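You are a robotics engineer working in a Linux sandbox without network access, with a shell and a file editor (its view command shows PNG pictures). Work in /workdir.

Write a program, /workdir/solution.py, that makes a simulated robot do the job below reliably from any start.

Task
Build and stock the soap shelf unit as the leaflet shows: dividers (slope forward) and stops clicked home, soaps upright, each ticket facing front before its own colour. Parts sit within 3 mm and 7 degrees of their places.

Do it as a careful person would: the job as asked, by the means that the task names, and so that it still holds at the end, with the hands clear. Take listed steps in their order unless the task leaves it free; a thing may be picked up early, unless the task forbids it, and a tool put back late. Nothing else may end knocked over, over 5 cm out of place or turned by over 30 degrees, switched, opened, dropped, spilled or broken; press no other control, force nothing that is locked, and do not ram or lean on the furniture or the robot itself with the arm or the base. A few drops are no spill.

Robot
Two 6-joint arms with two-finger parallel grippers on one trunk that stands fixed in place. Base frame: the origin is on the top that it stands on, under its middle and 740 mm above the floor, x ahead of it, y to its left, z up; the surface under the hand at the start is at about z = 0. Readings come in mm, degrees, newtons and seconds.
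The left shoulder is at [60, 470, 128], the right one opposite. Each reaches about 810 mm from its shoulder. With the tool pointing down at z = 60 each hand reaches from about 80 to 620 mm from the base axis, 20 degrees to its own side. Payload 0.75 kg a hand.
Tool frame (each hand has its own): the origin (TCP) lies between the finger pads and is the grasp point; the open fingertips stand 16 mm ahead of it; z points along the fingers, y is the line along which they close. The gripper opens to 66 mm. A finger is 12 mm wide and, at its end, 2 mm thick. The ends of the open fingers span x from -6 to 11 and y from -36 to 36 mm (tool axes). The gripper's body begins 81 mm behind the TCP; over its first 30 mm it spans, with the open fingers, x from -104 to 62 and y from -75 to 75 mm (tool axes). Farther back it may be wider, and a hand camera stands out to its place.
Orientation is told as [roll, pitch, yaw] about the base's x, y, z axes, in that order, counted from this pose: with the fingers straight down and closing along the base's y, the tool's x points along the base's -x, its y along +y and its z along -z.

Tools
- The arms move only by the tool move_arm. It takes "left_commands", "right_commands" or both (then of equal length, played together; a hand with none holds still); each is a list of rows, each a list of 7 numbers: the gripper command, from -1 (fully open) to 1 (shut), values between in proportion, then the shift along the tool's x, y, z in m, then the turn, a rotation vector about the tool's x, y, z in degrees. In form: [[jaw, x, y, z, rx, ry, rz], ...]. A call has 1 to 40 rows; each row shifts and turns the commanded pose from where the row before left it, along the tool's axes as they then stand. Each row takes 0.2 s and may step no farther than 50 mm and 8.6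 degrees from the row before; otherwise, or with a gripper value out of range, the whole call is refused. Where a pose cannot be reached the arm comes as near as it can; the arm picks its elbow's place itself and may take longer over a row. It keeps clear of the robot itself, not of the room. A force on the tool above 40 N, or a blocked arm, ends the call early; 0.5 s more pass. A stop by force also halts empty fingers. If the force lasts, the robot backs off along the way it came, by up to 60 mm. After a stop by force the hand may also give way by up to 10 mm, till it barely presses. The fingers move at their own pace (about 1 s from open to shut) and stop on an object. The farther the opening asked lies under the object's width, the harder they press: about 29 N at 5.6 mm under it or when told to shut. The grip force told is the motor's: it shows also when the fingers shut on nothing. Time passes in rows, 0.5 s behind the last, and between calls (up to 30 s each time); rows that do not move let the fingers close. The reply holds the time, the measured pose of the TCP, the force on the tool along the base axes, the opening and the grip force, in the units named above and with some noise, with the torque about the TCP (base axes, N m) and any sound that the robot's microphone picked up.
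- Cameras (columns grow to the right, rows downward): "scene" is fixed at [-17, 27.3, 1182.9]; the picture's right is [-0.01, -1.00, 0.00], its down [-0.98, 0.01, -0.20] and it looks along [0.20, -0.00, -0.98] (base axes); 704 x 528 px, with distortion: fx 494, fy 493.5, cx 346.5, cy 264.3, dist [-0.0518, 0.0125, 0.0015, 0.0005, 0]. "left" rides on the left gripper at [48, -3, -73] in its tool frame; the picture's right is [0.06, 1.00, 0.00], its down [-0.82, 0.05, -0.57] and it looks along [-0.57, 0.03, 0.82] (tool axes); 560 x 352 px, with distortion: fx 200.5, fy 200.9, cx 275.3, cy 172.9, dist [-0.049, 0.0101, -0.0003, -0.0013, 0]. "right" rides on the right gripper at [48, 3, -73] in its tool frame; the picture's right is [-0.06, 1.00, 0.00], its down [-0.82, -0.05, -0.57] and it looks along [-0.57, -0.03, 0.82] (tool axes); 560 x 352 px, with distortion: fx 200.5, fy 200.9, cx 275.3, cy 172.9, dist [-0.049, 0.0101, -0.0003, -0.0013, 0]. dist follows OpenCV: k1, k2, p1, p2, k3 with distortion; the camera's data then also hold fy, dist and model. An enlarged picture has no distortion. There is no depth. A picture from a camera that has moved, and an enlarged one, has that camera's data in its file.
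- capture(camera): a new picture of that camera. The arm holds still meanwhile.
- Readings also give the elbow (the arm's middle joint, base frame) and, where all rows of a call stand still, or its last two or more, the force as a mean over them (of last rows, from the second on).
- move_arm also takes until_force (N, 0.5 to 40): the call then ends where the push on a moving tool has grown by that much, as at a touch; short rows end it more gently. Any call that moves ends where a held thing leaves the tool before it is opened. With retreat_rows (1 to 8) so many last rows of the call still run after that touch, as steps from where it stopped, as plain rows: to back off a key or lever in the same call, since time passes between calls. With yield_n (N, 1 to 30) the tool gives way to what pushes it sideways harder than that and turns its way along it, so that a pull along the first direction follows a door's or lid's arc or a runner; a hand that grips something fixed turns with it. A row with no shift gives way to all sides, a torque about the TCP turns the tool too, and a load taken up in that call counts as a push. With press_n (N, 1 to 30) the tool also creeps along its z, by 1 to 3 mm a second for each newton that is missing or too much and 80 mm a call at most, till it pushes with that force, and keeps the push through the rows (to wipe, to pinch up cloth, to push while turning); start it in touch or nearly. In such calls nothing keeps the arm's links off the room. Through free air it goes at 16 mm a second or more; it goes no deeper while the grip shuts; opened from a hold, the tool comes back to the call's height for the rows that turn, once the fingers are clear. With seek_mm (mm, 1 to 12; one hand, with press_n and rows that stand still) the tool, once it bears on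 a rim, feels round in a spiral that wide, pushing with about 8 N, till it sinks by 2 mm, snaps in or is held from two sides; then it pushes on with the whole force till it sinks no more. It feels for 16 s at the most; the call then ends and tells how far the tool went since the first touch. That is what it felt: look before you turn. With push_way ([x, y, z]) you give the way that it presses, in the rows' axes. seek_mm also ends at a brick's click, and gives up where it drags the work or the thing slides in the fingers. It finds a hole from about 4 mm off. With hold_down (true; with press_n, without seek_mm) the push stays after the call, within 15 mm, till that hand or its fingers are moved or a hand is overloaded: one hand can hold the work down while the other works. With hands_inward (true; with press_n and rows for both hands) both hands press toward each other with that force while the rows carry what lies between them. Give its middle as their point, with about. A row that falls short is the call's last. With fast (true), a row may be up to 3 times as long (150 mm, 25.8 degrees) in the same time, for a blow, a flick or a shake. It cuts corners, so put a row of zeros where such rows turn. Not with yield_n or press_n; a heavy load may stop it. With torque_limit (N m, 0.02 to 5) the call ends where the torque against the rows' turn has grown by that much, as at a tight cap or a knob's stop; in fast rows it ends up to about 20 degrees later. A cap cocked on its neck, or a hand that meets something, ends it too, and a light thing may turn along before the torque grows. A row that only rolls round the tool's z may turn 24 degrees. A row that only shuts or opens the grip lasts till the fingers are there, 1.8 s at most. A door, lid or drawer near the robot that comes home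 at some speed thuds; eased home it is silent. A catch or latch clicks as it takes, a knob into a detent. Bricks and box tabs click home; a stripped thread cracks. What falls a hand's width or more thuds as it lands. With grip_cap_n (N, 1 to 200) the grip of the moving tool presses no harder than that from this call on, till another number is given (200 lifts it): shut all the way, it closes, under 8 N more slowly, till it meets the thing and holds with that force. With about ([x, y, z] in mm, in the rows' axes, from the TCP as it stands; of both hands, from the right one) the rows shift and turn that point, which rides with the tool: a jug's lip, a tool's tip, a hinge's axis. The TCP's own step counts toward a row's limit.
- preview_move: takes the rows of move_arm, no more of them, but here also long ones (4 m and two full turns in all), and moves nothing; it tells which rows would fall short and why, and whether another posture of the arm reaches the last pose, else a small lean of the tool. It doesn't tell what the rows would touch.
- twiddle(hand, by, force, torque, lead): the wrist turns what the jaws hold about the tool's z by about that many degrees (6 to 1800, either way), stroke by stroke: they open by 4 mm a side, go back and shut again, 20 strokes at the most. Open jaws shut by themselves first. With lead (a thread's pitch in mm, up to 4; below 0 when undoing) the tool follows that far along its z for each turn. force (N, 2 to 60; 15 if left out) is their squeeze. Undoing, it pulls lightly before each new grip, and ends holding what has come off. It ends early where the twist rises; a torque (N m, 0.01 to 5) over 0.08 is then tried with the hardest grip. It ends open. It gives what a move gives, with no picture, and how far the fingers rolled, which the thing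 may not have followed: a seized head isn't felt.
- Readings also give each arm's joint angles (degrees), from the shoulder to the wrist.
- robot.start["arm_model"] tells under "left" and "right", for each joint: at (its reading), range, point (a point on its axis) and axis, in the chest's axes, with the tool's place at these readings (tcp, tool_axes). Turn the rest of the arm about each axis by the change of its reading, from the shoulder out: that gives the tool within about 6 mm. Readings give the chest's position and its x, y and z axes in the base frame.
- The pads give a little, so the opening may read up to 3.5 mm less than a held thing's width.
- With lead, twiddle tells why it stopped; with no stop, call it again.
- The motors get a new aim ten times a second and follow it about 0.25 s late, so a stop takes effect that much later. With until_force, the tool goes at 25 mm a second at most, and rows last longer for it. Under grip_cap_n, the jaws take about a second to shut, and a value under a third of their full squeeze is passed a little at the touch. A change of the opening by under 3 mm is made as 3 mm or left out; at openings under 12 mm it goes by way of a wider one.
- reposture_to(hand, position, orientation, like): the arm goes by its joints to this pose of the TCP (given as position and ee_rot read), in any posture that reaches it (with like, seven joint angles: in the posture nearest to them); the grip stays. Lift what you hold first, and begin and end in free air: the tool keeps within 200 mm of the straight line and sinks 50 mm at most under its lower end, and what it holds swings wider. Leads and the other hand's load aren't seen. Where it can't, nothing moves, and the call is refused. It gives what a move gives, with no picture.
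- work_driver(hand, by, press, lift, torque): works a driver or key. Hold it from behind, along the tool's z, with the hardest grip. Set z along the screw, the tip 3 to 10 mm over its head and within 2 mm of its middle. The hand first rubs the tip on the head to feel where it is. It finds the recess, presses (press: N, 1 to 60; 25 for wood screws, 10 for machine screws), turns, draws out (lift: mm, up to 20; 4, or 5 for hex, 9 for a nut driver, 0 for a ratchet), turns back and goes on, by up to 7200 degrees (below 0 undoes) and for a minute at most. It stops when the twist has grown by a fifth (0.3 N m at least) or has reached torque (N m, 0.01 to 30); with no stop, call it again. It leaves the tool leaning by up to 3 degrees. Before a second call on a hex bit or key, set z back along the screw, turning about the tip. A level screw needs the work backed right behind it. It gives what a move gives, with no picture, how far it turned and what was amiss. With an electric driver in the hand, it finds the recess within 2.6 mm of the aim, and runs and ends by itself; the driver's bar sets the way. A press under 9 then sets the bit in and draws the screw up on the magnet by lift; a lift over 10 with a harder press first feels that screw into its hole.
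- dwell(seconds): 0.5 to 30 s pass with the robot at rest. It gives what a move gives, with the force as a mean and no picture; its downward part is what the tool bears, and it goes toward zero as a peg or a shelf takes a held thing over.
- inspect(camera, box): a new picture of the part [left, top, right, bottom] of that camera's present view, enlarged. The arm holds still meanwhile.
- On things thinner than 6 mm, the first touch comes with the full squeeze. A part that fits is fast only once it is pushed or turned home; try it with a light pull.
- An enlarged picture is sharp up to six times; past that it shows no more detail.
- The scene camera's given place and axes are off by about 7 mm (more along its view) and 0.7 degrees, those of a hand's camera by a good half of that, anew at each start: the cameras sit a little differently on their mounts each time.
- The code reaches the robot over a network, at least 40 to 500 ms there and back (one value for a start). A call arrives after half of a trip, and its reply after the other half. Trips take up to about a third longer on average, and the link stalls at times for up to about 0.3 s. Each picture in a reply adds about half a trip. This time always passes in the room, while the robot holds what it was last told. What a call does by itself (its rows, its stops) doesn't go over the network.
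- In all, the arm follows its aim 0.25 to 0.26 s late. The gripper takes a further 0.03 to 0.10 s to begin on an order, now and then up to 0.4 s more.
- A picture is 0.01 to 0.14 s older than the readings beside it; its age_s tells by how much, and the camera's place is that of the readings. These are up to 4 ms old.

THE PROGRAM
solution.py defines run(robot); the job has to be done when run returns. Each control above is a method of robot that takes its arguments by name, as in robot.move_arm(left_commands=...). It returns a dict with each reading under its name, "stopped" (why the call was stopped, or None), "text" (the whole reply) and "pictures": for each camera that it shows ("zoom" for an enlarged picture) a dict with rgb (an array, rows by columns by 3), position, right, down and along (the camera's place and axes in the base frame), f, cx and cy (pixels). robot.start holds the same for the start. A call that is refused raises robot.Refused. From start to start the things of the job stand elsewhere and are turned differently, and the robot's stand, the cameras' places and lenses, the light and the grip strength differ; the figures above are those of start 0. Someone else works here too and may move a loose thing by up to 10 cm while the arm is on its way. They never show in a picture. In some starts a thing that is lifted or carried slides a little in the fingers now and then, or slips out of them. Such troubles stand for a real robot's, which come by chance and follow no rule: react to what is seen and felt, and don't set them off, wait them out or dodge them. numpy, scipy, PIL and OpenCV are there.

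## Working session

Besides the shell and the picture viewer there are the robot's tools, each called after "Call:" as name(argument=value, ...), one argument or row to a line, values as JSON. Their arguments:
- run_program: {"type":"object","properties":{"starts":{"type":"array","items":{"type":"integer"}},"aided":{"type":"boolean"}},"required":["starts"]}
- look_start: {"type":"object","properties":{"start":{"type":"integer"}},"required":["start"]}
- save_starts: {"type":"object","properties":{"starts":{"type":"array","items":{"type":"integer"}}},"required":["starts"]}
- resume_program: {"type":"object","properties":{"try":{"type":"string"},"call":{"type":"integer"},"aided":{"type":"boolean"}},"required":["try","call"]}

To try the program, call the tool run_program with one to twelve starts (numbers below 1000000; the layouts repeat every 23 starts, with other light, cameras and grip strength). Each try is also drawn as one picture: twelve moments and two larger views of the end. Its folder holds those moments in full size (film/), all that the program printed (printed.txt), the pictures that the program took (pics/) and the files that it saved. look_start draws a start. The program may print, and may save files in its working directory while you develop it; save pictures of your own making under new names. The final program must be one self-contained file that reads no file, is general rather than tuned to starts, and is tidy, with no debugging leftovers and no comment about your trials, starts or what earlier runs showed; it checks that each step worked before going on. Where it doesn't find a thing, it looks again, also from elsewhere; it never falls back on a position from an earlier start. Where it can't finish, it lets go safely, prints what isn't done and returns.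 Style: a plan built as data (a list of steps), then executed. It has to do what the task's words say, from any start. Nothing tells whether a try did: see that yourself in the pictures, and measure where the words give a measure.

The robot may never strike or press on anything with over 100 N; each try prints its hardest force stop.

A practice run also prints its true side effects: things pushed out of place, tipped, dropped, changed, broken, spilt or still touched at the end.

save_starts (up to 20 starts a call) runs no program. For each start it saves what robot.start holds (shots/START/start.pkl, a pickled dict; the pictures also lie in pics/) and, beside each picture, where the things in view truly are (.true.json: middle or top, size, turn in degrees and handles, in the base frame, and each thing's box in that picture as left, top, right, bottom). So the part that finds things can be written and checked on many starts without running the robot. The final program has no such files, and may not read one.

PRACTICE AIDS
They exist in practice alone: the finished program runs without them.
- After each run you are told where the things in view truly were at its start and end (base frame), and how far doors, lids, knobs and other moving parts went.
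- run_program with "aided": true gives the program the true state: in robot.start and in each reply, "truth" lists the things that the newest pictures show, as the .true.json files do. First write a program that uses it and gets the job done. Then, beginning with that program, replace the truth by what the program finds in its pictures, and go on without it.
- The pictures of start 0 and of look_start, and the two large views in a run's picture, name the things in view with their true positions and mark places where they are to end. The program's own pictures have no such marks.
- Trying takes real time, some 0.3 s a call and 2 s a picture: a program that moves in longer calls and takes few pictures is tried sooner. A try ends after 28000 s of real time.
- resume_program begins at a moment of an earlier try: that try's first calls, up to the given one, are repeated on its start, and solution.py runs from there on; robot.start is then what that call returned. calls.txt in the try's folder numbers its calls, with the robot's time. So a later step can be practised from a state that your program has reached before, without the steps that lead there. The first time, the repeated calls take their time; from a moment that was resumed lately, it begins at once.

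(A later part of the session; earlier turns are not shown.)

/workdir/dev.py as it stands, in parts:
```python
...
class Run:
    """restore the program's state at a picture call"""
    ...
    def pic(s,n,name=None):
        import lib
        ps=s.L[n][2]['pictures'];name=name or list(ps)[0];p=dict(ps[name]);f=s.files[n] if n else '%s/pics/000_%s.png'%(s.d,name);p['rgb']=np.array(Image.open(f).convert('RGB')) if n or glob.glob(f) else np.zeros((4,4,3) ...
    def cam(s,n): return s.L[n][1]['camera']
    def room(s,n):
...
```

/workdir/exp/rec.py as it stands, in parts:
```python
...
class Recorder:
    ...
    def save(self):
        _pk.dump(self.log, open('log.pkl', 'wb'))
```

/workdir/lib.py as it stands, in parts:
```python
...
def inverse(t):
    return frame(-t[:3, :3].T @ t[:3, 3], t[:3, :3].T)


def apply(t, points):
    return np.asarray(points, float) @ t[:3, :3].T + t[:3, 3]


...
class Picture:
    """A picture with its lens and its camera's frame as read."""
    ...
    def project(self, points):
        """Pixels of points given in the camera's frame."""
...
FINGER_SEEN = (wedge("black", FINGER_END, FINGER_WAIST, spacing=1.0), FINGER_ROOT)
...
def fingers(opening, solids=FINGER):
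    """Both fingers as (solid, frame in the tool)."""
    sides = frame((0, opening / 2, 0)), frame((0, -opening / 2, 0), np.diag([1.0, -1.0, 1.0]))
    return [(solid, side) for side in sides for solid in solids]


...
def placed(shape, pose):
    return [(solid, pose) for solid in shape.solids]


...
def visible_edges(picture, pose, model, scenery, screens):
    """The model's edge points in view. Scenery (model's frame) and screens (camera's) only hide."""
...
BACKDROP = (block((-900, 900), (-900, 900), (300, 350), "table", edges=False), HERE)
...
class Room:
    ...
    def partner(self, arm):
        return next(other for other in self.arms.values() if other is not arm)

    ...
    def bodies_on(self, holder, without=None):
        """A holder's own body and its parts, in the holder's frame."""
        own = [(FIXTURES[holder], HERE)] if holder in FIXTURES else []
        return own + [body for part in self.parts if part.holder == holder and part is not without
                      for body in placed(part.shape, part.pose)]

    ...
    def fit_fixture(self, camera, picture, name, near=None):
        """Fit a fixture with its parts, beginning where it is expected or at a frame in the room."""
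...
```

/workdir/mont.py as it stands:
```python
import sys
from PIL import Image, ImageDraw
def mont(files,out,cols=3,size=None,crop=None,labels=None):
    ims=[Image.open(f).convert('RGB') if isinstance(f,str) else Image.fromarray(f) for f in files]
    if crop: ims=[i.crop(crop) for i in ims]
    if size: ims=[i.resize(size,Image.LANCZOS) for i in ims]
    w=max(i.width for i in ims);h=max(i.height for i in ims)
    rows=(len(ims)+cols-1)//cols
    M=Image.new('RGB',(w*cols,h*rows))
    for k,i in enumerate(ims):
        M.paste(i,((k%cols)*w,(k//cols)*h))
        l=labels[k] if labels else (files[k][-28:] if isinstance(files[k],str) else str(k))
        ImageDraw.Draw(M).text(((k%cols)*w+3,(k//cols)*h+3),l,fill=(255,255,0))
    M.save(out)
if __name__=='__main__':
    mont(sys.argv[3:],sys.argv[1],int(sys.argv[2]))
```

```bash
cd /workdir && cat dev.py && cat /tmp/v1.py && cat src/c_models.py
```

```text
import json, pickle, numpy as np, cv2
from PIL import Image
from mont import mont
np.set_printoptions(precision=2,suppress=True,linewidth=160)
def loadpic(p):
    p=p.replace('.png','')
    d=json.load(open(p+'.json')); d['rgb']=np.array(Image.open(p+'.png').convert('RGB')); return d
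def proj(d,P):
    P=np.asarray(P,float)
    R=np.array([d['right'],d['down'],d['along']]); q=(P-np.array(d['position']))@R.T
    x=q[...,0]/q[...,2];y=q[...,1]/q[...,2]
    if 'dist' in d:
        k1,k2,p1,p2,k3=d['dist'];r=x*x+y*y;s=1+k1*r+k2*r*r
        x,y=x*s+2*p1*x*y+p2*(r+2*x*x),y*s+p1*(r+2*y*y)+2*p2*x*y
    return np.stack([d['f']*x+d['cx'],d.get('fy',d['f'])*y+d['cy']],-1)
def back(d,uv,z):
    uv=np.asarray(uv,float);R=np.array([d['right'],d['down'],d['along']])
    r=np.stack([(uv[...,0]-d['cx'])/d['f'],(uv[...,1]-d['cy'])/d['f'],np.ones(uv.shape[:-1])],-1)@R
    p=np.array(d['position']);return p+r*((z-p[2])/r[...,2])[...,None]
def rect(d,c,yaw,z,hx,hy,s):
    a=np.radians(yaw);xs=np.arange(hx,-hx,-1/s);ys=np.arange(hy,-hy,-1/s)
    X,Y=np.meshgrid(xs,ys,indexing='ij')
    P=np.stack([c[0]+X*np.cos(a)-Y*np.sin(a),c[1]+X*np.sin(a)+Y*np.cos(a),np.full_like(X,z)],-1)
    uv=proj(d,P).astype(np.float32)
    return cv2.remap(d['rgb'],uv[...,0],uv[...,1],cv2.INTER_CUBIC)
import glob
def lastrun(n=1): return sorted(glob.glob('/workdir/runs/*'))[-n]
def loadlog(d):
    if isinstance(d,int): d=glob.glob('/workdir/runs/%03d_*'%d)[0]
    return pickle.load(open(d+'/log.pkl','rb'))
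def picof(e,name=None):
    ps=e[2]['pictures'];p=dict(ps[name] if name else list(ps.values())[0])
    p['rgb']=cv2.imdecode(np.frombuffer(p['rgb'],np.uint8),1);return p
def overlay(p,pose,model,scenery=(),screens=(),scale=2,gain=None,img=None,col=(0,255,0)):
    import lib
    e=lib.visible_edges(p,pose,list(model),list(scenery),list(screens))
    if img is None:
        im=p.rgb.astype(float);g=gain or 130/np.percentile(im,75);im=np.clip(im*g,0,255).astype(np.uint8)
        im=cv2.resize(im,None,fx=scale,fy=scale,interpolation=cv2.INTER_CUBIC)
    else: im=img
    for u in p.project(lib.apply(pose,e.points)):
        u=(u+.5)*scale-.5
        cv2.circle(im,(int(u[0]*16),int(u[1]*16)),10,col,-1,cv2.LINE_AA,4)
    return im
def rd(r,h):
    import lib
    return lib.frame(r[h+'_position'],lib.Rotation.from_euler('xyz',r[h+'_ee_rot'],degrees=True).as_matrix()@lib.DOWN)
class Run:
    """restore the program's state at a picture call"""
    def __init__(s,d):
        s.d=sorted(glob.glob('/workdir/runs/%s*'%d))[0];s.L=pickle.load(open(s.d+'/log.pkl','rb'));fs=sorted((f for f in glob.glob(s.d+'/pics/*.png') if '/000_' not in f),key=lambda f:int(f.split('/')[-1].split('_')[0]));fs=fs[-len(s.pics()):];s.files=dict(zip(s.pics(),fs));assert len(fs)==len(s.pics()),(len(fs),len(s.pics()))
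    def pic(s,n,name=None):
        import lib
        ps=s.L[n][2]['pictures'];name=name or list(ps)[0];p=dict(ps[name]);f=s.files[n] if n else '%s/pics/000_%s.png'%(s.d,name);p['rgb']=np.array(Image.open(f).convert('RGB')) if n or glob.glob(f) else np.zeros((4,4,3),np.uint8);return p
    def cam(s,n): return s.L[n][1]['camera']
    def room(s,n):
        import lib
        st=dict(s.L[0][2]);st['pictures']={k:s.pic(0,k) for k in st['pictures']}
        R=lib.Room(type('F',(),dict(start=st)));S=s.L[n][3]
        R.survey.values=S['values'].copy();R.survey.doubt=S['doubt'].astype(float);R.survey.fixtures=S['fixtures'];R.survey.fold()
        sh=lambda k:lib.TICKETS[k[1:]] if k[0]=='T' else lib.SOAPS[k[1:]] if k[0]=='S' else getattr(lib,k)
        R.parts=[lib.Part(sh(k),h,p.copy(),home) for k,h,p,home in S['parts']]
        for h,a in R.arms.items():
            for k,v in S['arms'][h].items(): setattr(a,k,v)
            a.grip=a.grip and lib.Grip(**a.grip)
            a.load=next((p for p in R.parts if p.holder==h),None)
        if S['fixtures']: R.surroundings=lib.keep_outs(R.frame_of('base'),R.frame_of('rack'))
        return R
    def pics(s): return [i for i,e in enumerate(s.L) if e[0] in('capture','inspect')]
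def show(p,pose,model,scenery=(),screens=(),scale=1.5,img=None,size=None):
    import lib
    if size: scale=size/max(p.size)
    e=lib.visible_edges(p,pose,list(model),list(scenery),list(screens))
    if img is None:
        im=p.rgb.astype(float);g=150/np.percentile(im,80);img=cv2.resize(np.clip(im*g,0,255).astype(np.uint8),None,fx=scale,fy=scale,interpolation=cv2.INTER_CUBIC)
    if len(e.points)==0: return img
    px,nm,off,rise=lib.edge_responses(p,pose,e,1.5);f,st=lib.edge_peaks(off,rise,1.5);blur=0.25+0.1*p.focal[0]/lib.apply(pose,e.points)[:,2]
    for u,g in zip(px,(abs(f)<2.5*blur)&(st>.08)):
        u=(u+.5)*scale-.5;cv2.circle(img,(int(u[0]*16),int(u[1]*16)),11,(0,255,0) if g else (255,0,0),-1,cv2.LINE_AA,4)
    return img
def showall(r,n,scale=1.3,size=None):
    import lib
    R=r.room(n);p=lib.Picture(r.pic(n));c=r.cam(n);V=lib.inverse(R.survey.camera(c,p));held=R.bodies([c]) if c in R.arms else []
    scr=lib.moved(lib.inverse(R.survey.mount(c)),lib.fingers(R.arms[c].width)) if c in R.arms else []
    if held: held=lib.moved(lib.inverse(V)@lib.inverse(R.survey.mount(c)),R.bodies_on(c))
    return show(p,V,R.bodies()+held,[(lib.TABLE,lib.HERE)],scr,scale,size=size)
import sys; sys.path.insert(0,'/workdir')
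from dev import *; from lib import *
r=Run(sys.argv[1]);ims=[]
for n in map(int,sys.argv[2:]):
    R=r.room(n);p=Picture(r.pic(n));c=r.cam(n);part=R.arms[c].load
    im=p.rgb.astype(float);g=150/np.percentile(im,80);sc=620/max(p.size)
    raw=cv2.resize(np.clip(im*g,0,255).astype(np.uint8),None,fx=sc,fy=sc,interpolation=cv2.INTER_CUBIC)
    o=showall(r,n,size=620);cv2.putText(o,str(n),(5,20),0,.7,(255,255,0),2)
    ims.append((raw,o))
W=[np.vstack([np.pad(x,((0,max(a.shape[0] for a,_ in ims)-x.shape[0]),(0,4),(0,0))) for x in pair]) for pair in ims]
Image.fromarray(np.hstack(W)).save('/tmp/v1.png');print(np.hstack(W).shape)
# ---------------------------------------------------------------- shapes of the things

# Rough tones (log brightness against the table, warm, green) of each material's top and side.
TONES = {
    "table": ((0.0, -0.1, 0.0), (0.0, -0.1, 0.0)),
    "base": ((0.0, -0.15, 0.0), (-0.9, 0.1, 0.2)),
    "slot": ((-1.5, -0.1, 0.0), (-1.5, -0.1, 0.0)),
    "wood": ((0.15, 0.65, 0.0), (-0.5, 0.7, 0.0)),
    "white": ((0.75, 0.0, 0.0), (0.0, 0.15, 0.0)),
    "band": ((0.0, -0.1, 0.0), (0.0, -0.1, 0.0)),
    "grey": ((0.5, -0.1, 0.0), (-0.25, 0.1, 0.0)),
    "dark": ((-0.35, -0.1, 0.0), (-1.0, 0.1, 0.0)),
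    "green": ((0.2, 0.1, 0.55), (-0.6, 0.15, 0.8)),
    "pink": ((0.5, 0.35, -0.4), (-0.25, 0.45, -0.55)),
    "orange": ((0.4, 1.05, 0.0), (-0.35, 1.4, -0.05)),
    "black": ((-1.3, 0.0, 0.0), (-1.3, 0.0, 0.0)),
    "unsure": ((-2.0, 0.0, 0.0), (-2.0, 0.0, 0.0)),
}
TONE_INDEX = {name: 2 * i for i, name in enumerate(TONES)}
COLOURS = ("green", "pink", "orange")
CHAMFER = 1.2


def contrast_between(one, other):
    """How the tones rise across an edge between two (material, face). Coloured things are told by colour alone."""
    a, b = (math.exp(TONES[name][face][0]) * np.r_[1, TONES[name][face][1:]] for name, face in (one, other))
    rise = (a - b) / (a[0] + b[0]) * (2, 3, 3)
    if one[0] == other[0]:
        return unit(rise) * (one[0] in ("base", "wood"))
    if one[0] in COLOURS or other[0] in COLOURS:
        return 1.3 * unit(np.r_[0, a[1:] / a[0] - b[1:] / b[0]])
    return unit(rise) * (np.linalg.norm(rise) > 0.3)


FACES = list(itertools.product(TONES, (0, 1)))
CONTRASTS = np.array([[contrast_between(one, other) for other in FACES] for one in FACES], np.float32)


class Solid:
    """A convex body with its faces, and points along its edges."""

    def __init__(self, corners, material, slots=(), spacing=1.5, edges=True):
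        self.corners = np.array(corners, float)
        self.slots = np.array(slots, float).reshape(-1, 4)
        self.planes = np.unique(np.round(ConvexHull(self.corners).equations, 6) + 0.0, axis=0)
        self.tones = TONE_INDEX[material] + (self.planes[:, 2] < 0.5)
        on = np.abs(self.corners @ self.planes[:, :3].T + self.planes[:, 3]) < 1e-2
        count = len(self.corners) if edges else 0
        lines = [(self.corners[i], self.corners[j]) for i in range(count) for j in range(i) if (on[i] & on[j]).sum() > 1]
        self.directions = np.unique(np.round([unit(b - a) for a, b in lines], 3).reshape(-1, 3), axis=0)
        top = self.corners[:, 2].max()
        for x, y, half_x, half_y in self.slots:
            for wider in (0, CHAMFER):
                rim = [np.array([x + i * (half_x + wider), y + j * (half_y + wider), top - CHAMFER + wider])
                       for i, j in ((1, 1), (1, -1), (-1, -1), (-1, 1))]
                lines += [(rim[i], rim[i - 1]) for i in range(4)]
        points, ways, numbers = [np.zeros((0, 3))], [np.zeros((0, 3))], [np.zeros(0, int)]
        for number, (a, b) in enumerate(lines):
            count = max(4, int(np.linalg.norm(b - a) / spacing))
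            points.append(a + (b - a) * ((np.arange(count) + 0.5) / count)[:, None])
            ways.append(np.tile(unit(b - a), (count, 1)))
            numbers.append(np.full(count, number))
        self.points, self.ways, self.lines = (np.concatenate(part) for part in (points, ways, numbers))

    def hit(self, origin, rays):
        """Ray lengths to the surface (inf on a miss) and the tones found there."""
        slope = rays @ self.planes[:, :3].T
        slope[np.abs(slope) < 1e-9] = 1e-9
        length = -(self.planes[:, :3] @ origin + self.planes[:, 3]) / slope
        entry = np.where(slope < 0, length, -np.inf)
        face, near = entry.argmax(1), entry.max(1)
        near = np.where((near < np.where(slope > 0, length, np.inf).min(1)) & (near > 0), near, np.inf)
        tones = self.tones[face]
        if len(self.slots):
            deeper = near + CHAMFER / np.maximum(-rays[:, 2], 1e-3)
            entered = self.in_slot(origin + rays * np.minimum(near, 1e6)[:, None], CHAMFER)
            sunk = entered & self.in_slot(origin + rays * np.minimum(deeper, 1e6)[:, None], 0)
            near, tones = np.where(entered, deeper, near), np.where(sunk, TONE_INDEX["slot"], tones)
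        return near, tones

    def in_slot(self, points, wider):
        return np.all(np.abs(points[:, None, :2] - self.slots[:, :2]) < self.slots[:, 2:] + wider, -1).any(1)


def block(xs, ys, zs, material, **options):
    return Solid([(x, y, z) for x in xs for y in ys for z in zs], material, **options)


@dataclass(frozen=True, eq=False)
class Shape:
    """A part's body. Its frame lies in the middle of its foot: x across its faces, z up."""
    kind: str
    material: str
    solids: tuple
    thickness: float
    length: float
    height: float

    @property
    def clicks(self):
        return self.kind not in ("ticket", "soap")

    @property
    def middle(self):
        return np.array([0.0, 0.0, self.height / 2])


def plate_shape(kind, material, thickness, length, height, *extras):
    body = block((-thickness / 2, thickness / 2), (-length / 2, length / 2), (0, height), material)
    return Shape(kind, material, (body,) + extras, thickness, length, height)


DIVIDER_OUTLINE = ((-50, 0), (50, 0), (50, 30), (14, 58), (-46, 58), (-50, 54))
DIVIDER = Shape("divider", "white", (Solid([(x, y, z) for x in (-2, 2) for y, z in DIVIDER_OUTLINE], "white"),), 4, 100, 58)
FRONT_STOP = plate_shape("front stop", "grey", 4, 48, 34)
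RIB = Solid([(x, y, z) for y in (-1.5, 1.5) for x, z in ((2, 10), (16, 10), (2, 40))], "dark")
BACK_STOP = plate_shape("back stop", "dark", 4, 36, 60, RIB)
TICKETS = {colour: plate_shape("ticket", colour, 3, 48, 34) for colour in COLOURS}
SOAP_BANDS = tuple(block(xs, (-26.6, 26.6), (0.3, 16), "band") for xs in ((-13.35, -13.1), (13.1, 13.35)))
SOAPS = {colour: Shape("soap", colour, (block((-13.3, 13.3), (-26.7, 26.7), (0.2, 83.7), colour),) + SOAP_BANDS, 27, 54, 84)
         for colour in COLOURS}

TABLE = block((-3000, 3000), (-3000, 3000), (-50, 0), "table", edges=False)

# The base's frame lies on the table under its middle, x toward its back, y to the left.
DECK = 18.0
SLOT_FLOOR = 9.0
LANES = (64.0, 0.0, -64.0)
DIVIDER_YS = (96.0, 32.0, -32.0, -96.0)
DIVIDER_X, BACK_STOP_X, FRONT_STOP_X, TICKET_X = 9.1, 33.2, -28.0, -57.1
RIM = 0.3
BASE_SLOTS = [(DIVIDER_X, y, 50 + RIM, 2 + RIM) for y in DIVIDER_YS] + [
    (x, y, shape.thickness / 2 + RIM, shape.length / 2 + RIM) for y in LANES
    for x, shape in ((BACK_STOP_X, BACK_STOP), (FRONT_STOP_X, FRONT_STOP), (TICKET_X, TICKETS["green"]))]
BASE = block((-72, 72), (-112, 112), (0, DECK), "base", slots=BASE_SLOTS)

# The rack's frame lies on the table under its middle ticket, x toward the dividers.
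RACK_TOP, RACK_FLOOR = 14.0, 6.0
RACK = block((-17, 255), (-98, 98), (0, RACK_TOP), "wood", spacing=2.5)
RACK_DIVIDER_XS = (130.0, 166.0, 202.0, 238.0)
RACK_FRONT_STOP_X, RACK_BACK_STOP_X = 40.0, 80.0


def wedge(material, *sections, **options):
    """Convex body through rectangles (z, xs, ys)."""
    return Solid([(x, y, z) for z, xs, ys in sections for x in xs for y in ys], material, **options)


# The hand in the tool's frame: one finger with the grip shut, and the body behind the fingers.
TIP = 16.0
FINGER_END, FINGER_WAIST = (TIP, (-1.1, 9.1), (0, 1.4)), (-24, (-14.8, 17.2), (3.9, 19.5))
FINGER_ROOT = wedge("unsure", (-22, (-15, 18), (3.7, 20)), (-50, (-27, 28), (6.5, 37)), (-81, (-27, 28), (9, 42)), spacing=4)
FINGER_SEEN = (wedge("black", FINGER_END, FINGER_WAIST, spacing=1.0), FINGER_ROOT)
FINGER = (wedge("unsure", (TIP, (-6, 10), (-0.4, 2.2)), (-24, (-16, 18), (3.3, 20.3)), spacing=3), FINGER_ROOT)
HAND_BODY = (block((-45, 62), (-75, 75), (-220, -81), "unsure", spacing=50),
             block((-104, -45), (-30, 30), (-150, -81), "unsure", spacing=50),
             block((34, 62), (-16, 16), (-81, -66), "unsure", spacing=50))
FOREARM_BODY = block((-40, 40), (-40, 40), (0, FOREARM), "unsure", spacing=300)
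PINCH = np.array([3.0, 0.0, 12.0])


def fingers(opening, solids=FINGER):
    """Both fingers as (solid, frame in the tool)."""
    sides = frame((0, opening / 2, 0)), frame((0, -opening / 2, 0), np.diag([1.0, -1.0, 1.0]))
    return [(solid, side) for side in sides for solid in solids]


def hand(opening):
    return fingers(opening) + [(solid, np.eye(4)) for solid in HAND_BODY]


def swivelled(held, angle):
    """The frame, in the tool, of a part that has turned between the pads."""
    return frame(PINCH, turn(1, angle)) @ frame(-PINCH) @ held


def placed(shape, pose):
    return [(solid, pose) for solid in shape.solids]


def moved(t, bodies):
    return [(solid, t @ pose) for solid, pose in bodies]


def gap(body, other):
    """The widest gap between two convex bodies along any axis that could part them."""
    (a, b), t = (body[0], other[0]), inverse(other[1]) @ body[1]
    crossed = np.cross((a.directions @ t[:3, :3].T)[:, None], b.directions).reshape(-1, 3)
    axes = np.vstack([a.planes[:, :3] @ t[:3, :3].T, b.planes[:, :3], unit(crossed[np.abs(crossed).max(1) > 0.05])])
    first, second = apply(t, a.corners) @ axes.T, b.corners @ axes.T
    return np.maximum(first.min(0) - second.max(0), second.min(0) - first.max(0)).max()


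class Obstacles:
    """Bodies to keep clear of."""

    def __init__(self, bodies):
        self.bodies = bodies
        corners = [apply(pose, solid.corners) for solid, pose in bodies]
        self.low, self.high = np.array([c.min(0) for c in corners]), np.array([c.max(0) for c in corners])

    def clearance(self, bodies, enough):
        """The least gap to some moving bodies, or `enough` where it is wider."""
        for solid, pose in bodies:
            corners = apply(pose, solid.corners)
            apart = np.maximum(self.low - corners.max(0), corners.min(0) - self.high).max(1)
            for index in np.flatnonzero(apart < enough):
                enough = min(enough, gap((solid, pose), self.bodies[index]))
        return enough


def cast(rays, bodies):
    """Lengths and tones of what the camera's rays meet first among bodies in the camera's frame."""
    nearest, tones = np.full(len(rays), np.inf), np.zeros(len(rays), int)
    for solid, pose in bodies:
        length, tone = solid.hit(-pose[:3, 3] @ pose[:3, :3], rays @ pose[:3, :3])
        closer = length < nearest
        nearest[closer], tones[closer] = length[closer], tone[closer]
    return nearest, tones
```

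```bash
cd /workdir && cat src/i_planning.py
```

```text
# ---------------------------------------------------------------- choosing hands, grips and ways

@dataclass(frozen=True, eq=False)
class Grip:
    """A way to hold a part by its top: the width held, how far down, the openings before and after, the squeeze."""
    yaw: float
    width: float
    depth: float
    approach: float
    release: float
    newtons: float
    cost: float
    tool: np.ndarray = None

    def holds(self, width):
        return max(self.width - 4, 0.7) < width < self.width + 2


@dataclass(frozen=True, eq=False)
class Place:
    """Where a part is to be put, in any one of some rests. It comes in by the points of its way (x, z)
    and is lined up at the second; where it is held up, it is tried at further offsets (x, y)."""
    holder: str
    pose: np.ndarray
    way: tuple
    offsets: tuple
    rests: tuple = (HERE,)


@dataclass(frozen=True, eq=False)
class Hop:
    part: Part
    side: str
    grip: Grip
    place: Place
    rest: np.ndarray
    cost: float

    @property
    def goal(self):
        return self.place.pose @ self.rest


def cheapest(hops):
    return min(filter(None, hops), key=lambda hop: hop.cost, default=None)


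def spot_of(place):
    return (place.holder, *np.round(place.pose[:2, 3]))


TILTS = (-32, -24, -16, -10, -5, 0, 5, 10, 16, 24, 32, 40)
RIGHTING_TILTS = (-90, -70, -55, -45, 50, 60, 70, 90)
EITHER_FACE = (HERE, flat(0, 0, 180))
ONTO_TABLE = ((0, 40), (0, 16), (0, 0)), ((0, 0),)


@functools.cache
def grips_for(shape):
    """Grips on a part's top: across a plate's faces, or either way across a soap, which is squeezed gently.
    The steep grips near a soap's middle serve both while it lies and when it has been stood up."""
    if shape.kind == "soap":
        wide, narrow = Grip(0, shape.length, 17, WIDEST, shape.length + 5, 11, 0), Grip(90, shape.thickness, 17, 48, shape.thickness + 7, 11, 0.6)
        shallow = replace(wide, depth=6, approach=61, release=shape.length + 3, cost=2)
        kinds = [*itertools.product((wide, shallow, narrow), TILTS),
                 *itertools.product((replace(kind, depth=33, release=kind.approach, cost=12) for kind in (wide, narrow)), RIGHTING_TILTS)]
    else:
        kinds = itertools.product([Grip(90, shape.thickness, 22 if shape is DIVIDER else 14, 16, 13, 200, 0)], TILTS)
    # Leaned away from its camera, the hand sees no side of what it holds.
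    return [replace(kind, tool=tool_at((shape.height - kind.depth) * UP, kind.yaw + about, tilt) @ frame(-PINCH),
                    cost=kind.cost + (tilt / 16) ** 2 + min(max(-tilt, 0) / 5, 3) * (0.9 if shape.kind == "soap" else 0.3))
            for kind, tilt in kinds for about in (0, 180)]


def posture_cost(arm, tool, rise, firm):
    """How ill a tool frame, and the same one raised, suits an arm; inf beyond its reach. A stretched arm pushes askew."""
    span = max(arm.span(tool) + 4, arm.span(raised(tool, rise)))
    if span > arm.LONGEST:
        return np.inf
    q = arm.survey.joints(arm.side, tool)
    spare = min(np.min(q - JOINT_LOW), np.min(JOINT_HIGH - q), q[4] - 20)
    stretch = (max(span - 570, 0) / 25) ** 2 + firm * (max(arm.span(tool) - 545, 0) / 11) ** 2
    return np.inf if spare < 6 else stretch + max(25 - spare, 0) / 15 + (q[5] / 150) ** 2


def crowding_cost(obstacles, tool, opening):
    """How near the hand comes to other things; inf where it would do more than brush them with a fingertip."""
    tips = obstacles.clearance(moved(tool, fingers(opening, FINGER[:1])), 5.0)
    rest = obstacles.clearance(moved(tool, fingers(opening, FINGER[1:])), 12.0) - 4
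    body = obstacles.clearance([(solid, tool) for solid in HAND_BODY], 24.0) - 8
    return np.inf if min(tips + 3, rest, body) < 0 else 4 * (1 - min(tips / 5, tips, rest / 8, body / 16)) ** 2


class Planner:
    """Chooses the next carry toward a place: straight there, or to a halt from which it can be gripped anew."""

    RELAY = 7.0

    def __init__(self, room):
        self.room = room
        self.mishaps = collections.Counter()

    def costs(self, part, pose, rise, taking, firm=False):
        """The cost of each hand and grip that a part is or could be in, while it stands at a frame in the room."""
        obstacles, costs = self.room.obstacles(part), {}
        holds = itertools.product(SIDES, grips_for(part.shape))
        for side, grip in [(part.holder, self.room.arms[part.holder].grip)] if part.holder in SIDES else holds:
            cost = posture_cost(self.room.arms[side], pose @ grip.tool, rise, firm)
            if cost < np.inf:
                cost += crowding_cost(obstacles, pose @ grip.tool, grip.approach if taking else grip.release)
            if cost < np.inf:
                costs[side, grip] = cost + grip.cost / 2
        return costs

    def arrivals(self, part, place, firm=False):
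        """The costs at a place, for each of its rests."""
        pose = self.room.frame_of(place.holder) @ place.pose
        return [self.costs(part, pose @ rest, place.way[1][1], False, firm) for rest in place.rests]

    def best_hop(self, part, place, departures, arrivals):
        return cheapest(Hop(part, *key, place, rest, departures[key] + cost + 3 * (self.mishaps[part, key[0]] + self.mishaps[key]))
                        for rest, costs in zip(place.rests, arrivals) for key, cost in costs.items() if key in departures)

    def free_spots(self, part):
        """The best few spots of the table, between the arms, on which a part has room."""
        obstacles, worth = Obstacles(self.room.bodies(without=part) + self.room.surroundings), {}
        for x, y in itertools.product(range(110, 260, 25), range(-330, 121, 30)):
            room = obstacles.clearance(placed(part.shape, flat(x, y)), 45.0)
            if room > 14:
                worth[x, y] = room - abs(y) / 6 - abs(x - 150) / 10
        spots = []
        for spot in sorted(worth, key=worth.get, reverse=True):
            if len(spots) < 5 and all(math.dist(spot, other) > 45 for other in spots):
                spots.append(spot)
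        return spots

    def halts_for(self, part, slots):
        """Where a part can be gripped anew: a plate in a free slot, a soap on the table."""
        if part.shape.kind != "soap":
            return slots
        return [Place("table", flat(*spot, yaw), *ONTO_TABLE, EITHER_FACE) for spot in self.free_spots(part) for yaw in (0, 90)]

    def beds_for(self, part):
        """Where a soap that lies awkwardly has room to be laid anew."""
        obstacles = Obstacles(self.room.bodies(without=part) + self.room.surroundings)
        lie = shifted(part.pose, apply(part.pose, part.shape.middle) * (-1, -1, 0))
        beds = [flat(*spot, yaw) for spot in self.free_spots(part) for yaw in range(0, 360, 45)]
        return [Place("table", bed, *ONTO_TABLE, (lie,)) for bed in beds if obstacles.clearance(placed(part.shape, bed @ lie), 9) > 8]

    def relay(self, part, departures, halts, arrivals):
        """The first carry of the cheapest way, by one of the halts, to one of the places whose costs are given."""
        hops = []
        for halt in halts:
            if first := self.best_hop(part, halt, departures, self.arrivals(part, halt)):
                onward = self.costs(part, self.room.frame_of(halt.holder) @ first.goal, 15, True)
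                second = cheapest(self.best_hop(part, place, onward, costs) for place, costs in arrivals.items())
                hops.append(second and replace(first, cost=first.cost + second.cost + self.RELAY))
        return cheapest(hops)

    def next_hop(self, parts, place, slots):
        """The first carry of the cheapest way to bring one of the parts to a place."""
        departures = {part: self.costs(part, self.room.pose_of(part), 15, True) for part in parts}
        arrivals = {part: self.arrivals(part, place, part.shape.clicks) for part in parts}
        hop = cheapest(self.best_hop(part, place, departures[part], arrivals[part]) for part in parts if part.upright)
        if not hop or hop.cost > self.RELAY:
            hop = cheapest([hop] + [self.relay(part, departures[part], self.halts_for(part, slots), {place: arrivals[part]})
                                    for part in parts])
        for part in parts:
            if not (hop or part.upright):
                stands = {halt: self.arrivals(part, halt) for halt in self.halts_for(part, slots)}
                hop = self.relay(part, departures[part], self.beds_for(part), stands)
        if not hop:
            raise Trouble("no hand reaches both the part and its place")
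        return hop

    def onward_hop(self, arm, place, slots):
        """The best carry for a part already in a hand, if any: to its place, or else to a halt."""
        part, hops = arm.load, []
        for each in [place] + self.halts_for(part, slots):
            arrivals = self.arrivals(part, each, each is place and part.shape.clicks)
            surplus = self.RELAY * (each is not place) + 5 * self.mishaps[part, spot_of(each)]
            hops.append(self.best_hop(part, each, {(arm.side, arm.grip): surplus}, arrivals))
        return cheapest(hops)

    def side_view(self, arm):
        """Joint angles, if any, at which a parked hand sees the face of the plate in the other, well clear of everything."""
        other, views = self.room.partner(arm), []
        plate, obstacles = self.room.pose_of(other.load), Obstacles(self.room.obstacles().bodies + other.bodies(other.q))
        for bearing, away in itertools.product(range(0, 360, 10), (150, 200, 250, 300)):
            heading = flat(*plate[:2, 3], bearing)
            tool, facing = heading @ tool_at((-away, 0, 140 + away / 3), 0, 45), abs(heading[:3, 0] @ plate[:3, 0])
            if facing > 0.4 and (cost := posture_cost(arm, tool, 0, False)) < np.inf:
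                views.append((cost + away / 100 + 3 / facing, arm.joints(tool)))
        return next((q for _, q in sorted(views, key=lambda view: view[0])
                     if all(obstacles.clearance(arm.bodies(each), 41) > 40 for each in np.linspace(q, arm.q, 10, endpoint=False))), None)

    def route(self, arm, goal):
        """Joint angles up, across as low as is clear of everything, and down to a tool frame."""
        obstacles, start = self.room.obstacles(), arm.tool
        bodies = hand(max(arm.width, arm.opening)) + self.room.bodies_on(arm.side)
        heights = [apply(tool, arm.point)[2] for tool in (start, goal)]
        best = (-np.inf, None)
        lowest = min(heights) if distance(start, goal) < 80 else max(min(heights), SOAPS["green"].height + 20)
        for level in np.arange(lowest, max(*heights, 220) + 30, 15):
            up, over = (raised(tool, max(level - height, 0)) for tool, height in zip((start, goal), heights))
            a, b = arm.joints(up), arm.joints(over)
            count = int(max(distance(up, over) / 15, np.abs(b - a).max() / 8)) + 1
            room = 18.0
            for q in np.linspace(a, b, count + 1):
                tool = self.room.survey.tool(arm.side, q)
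                room = min(obstacles.clearance(moved(tool, bodies), room), apply(tool, arm.point)[2] - 10)
                if room <= best[0]:
                    break
            if room > best[0] + 1:
                best = (room, arm.line([up], 20) + [a, b, b] + arm.line([goal], 25, over))
            if best[0] >= 17:
                break
        return best[1]
```

```bash
cd /workdir && cat > /tmp/x1.py <<'E'
import sys; sys.path.insert(0,'/workdir')
from dev import *; from lib import *
ims=[]
for a in sys.argv[1:]:
    run,n=a.split(':');n=int(n);r=Run(run)
    R=r.room(n);p=Picture(r.pic(n));c=r.cam(n);o=R.partner(R.arms[c]);part=o.load;F=r.L[n][3]['fixture']
    g=R.fit_fixture(c,p,'base')
    tool=g.pose@inverse(F)@o.tool   # in camera
    pts=p.project(apply(tool@part.pose,part.shape.solids[0].corners));ctr=pts.mean(0);h=max(np.ptp(pts,axis=0).max()*0.85,70)
    sc=480/(2*h)
    im=p.rgb.astype(float);gn=150/np.percentile(im,80);big=cv2.resize(np.clip(im*gn,0,255).astype(np.uint8),None,fx=sc,fy=sc,interpolation=cv2.INTER_CUBIC)
    ov=big.copy()
    for u in p.project(apply(tool,visible_edges(p,tool,fingers(o.width,FINGER_SEEN)+placed(part.shape,part.pose),[BACKDROP][:0],[]).points)):
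        u=(u+.5)*sc-.5;cv2.circle(ov,(int(u[0]*16),int(u[1]*16)),12,(255,0,0),-1,cv2.LINE_AA,4)
    for u in p.project(apply(g.pose,visible_edges(p,g.pose,R.bodies_on('base'),[],[]).points)):
        u=(u+.5)*sc-.5;cv2.circle(ov,(int(u[0]*16),int(u[1]*16)),12,(0,255,0),-1,cv2.LINE_AA,4)
    cut=lambda x:cv2.getRectSubPix(x,(480,480),tuple(map(float,ctr*sc)))
    ims.append(np.vstack([cut(big),cut(ov)]));print(a,p.size,p.focal[0]/np.linalg.norm(tool[:3,3]))
Image.fromarray(np.hstack(ims)).save('/tmp/x1.png')
E
python3 /tmp/x1.py 025_start46:281 025_start46:344 025_start46:503 025_start46:200
```

```text
025_start46:281 [560 350] 1.5967691733599056
025_start46:344 [560 350] 1.740324023449461
025_start46:503 [560 350] 1.8680490266779688
025_start46:200 [560 350] 1.939085842972795
```

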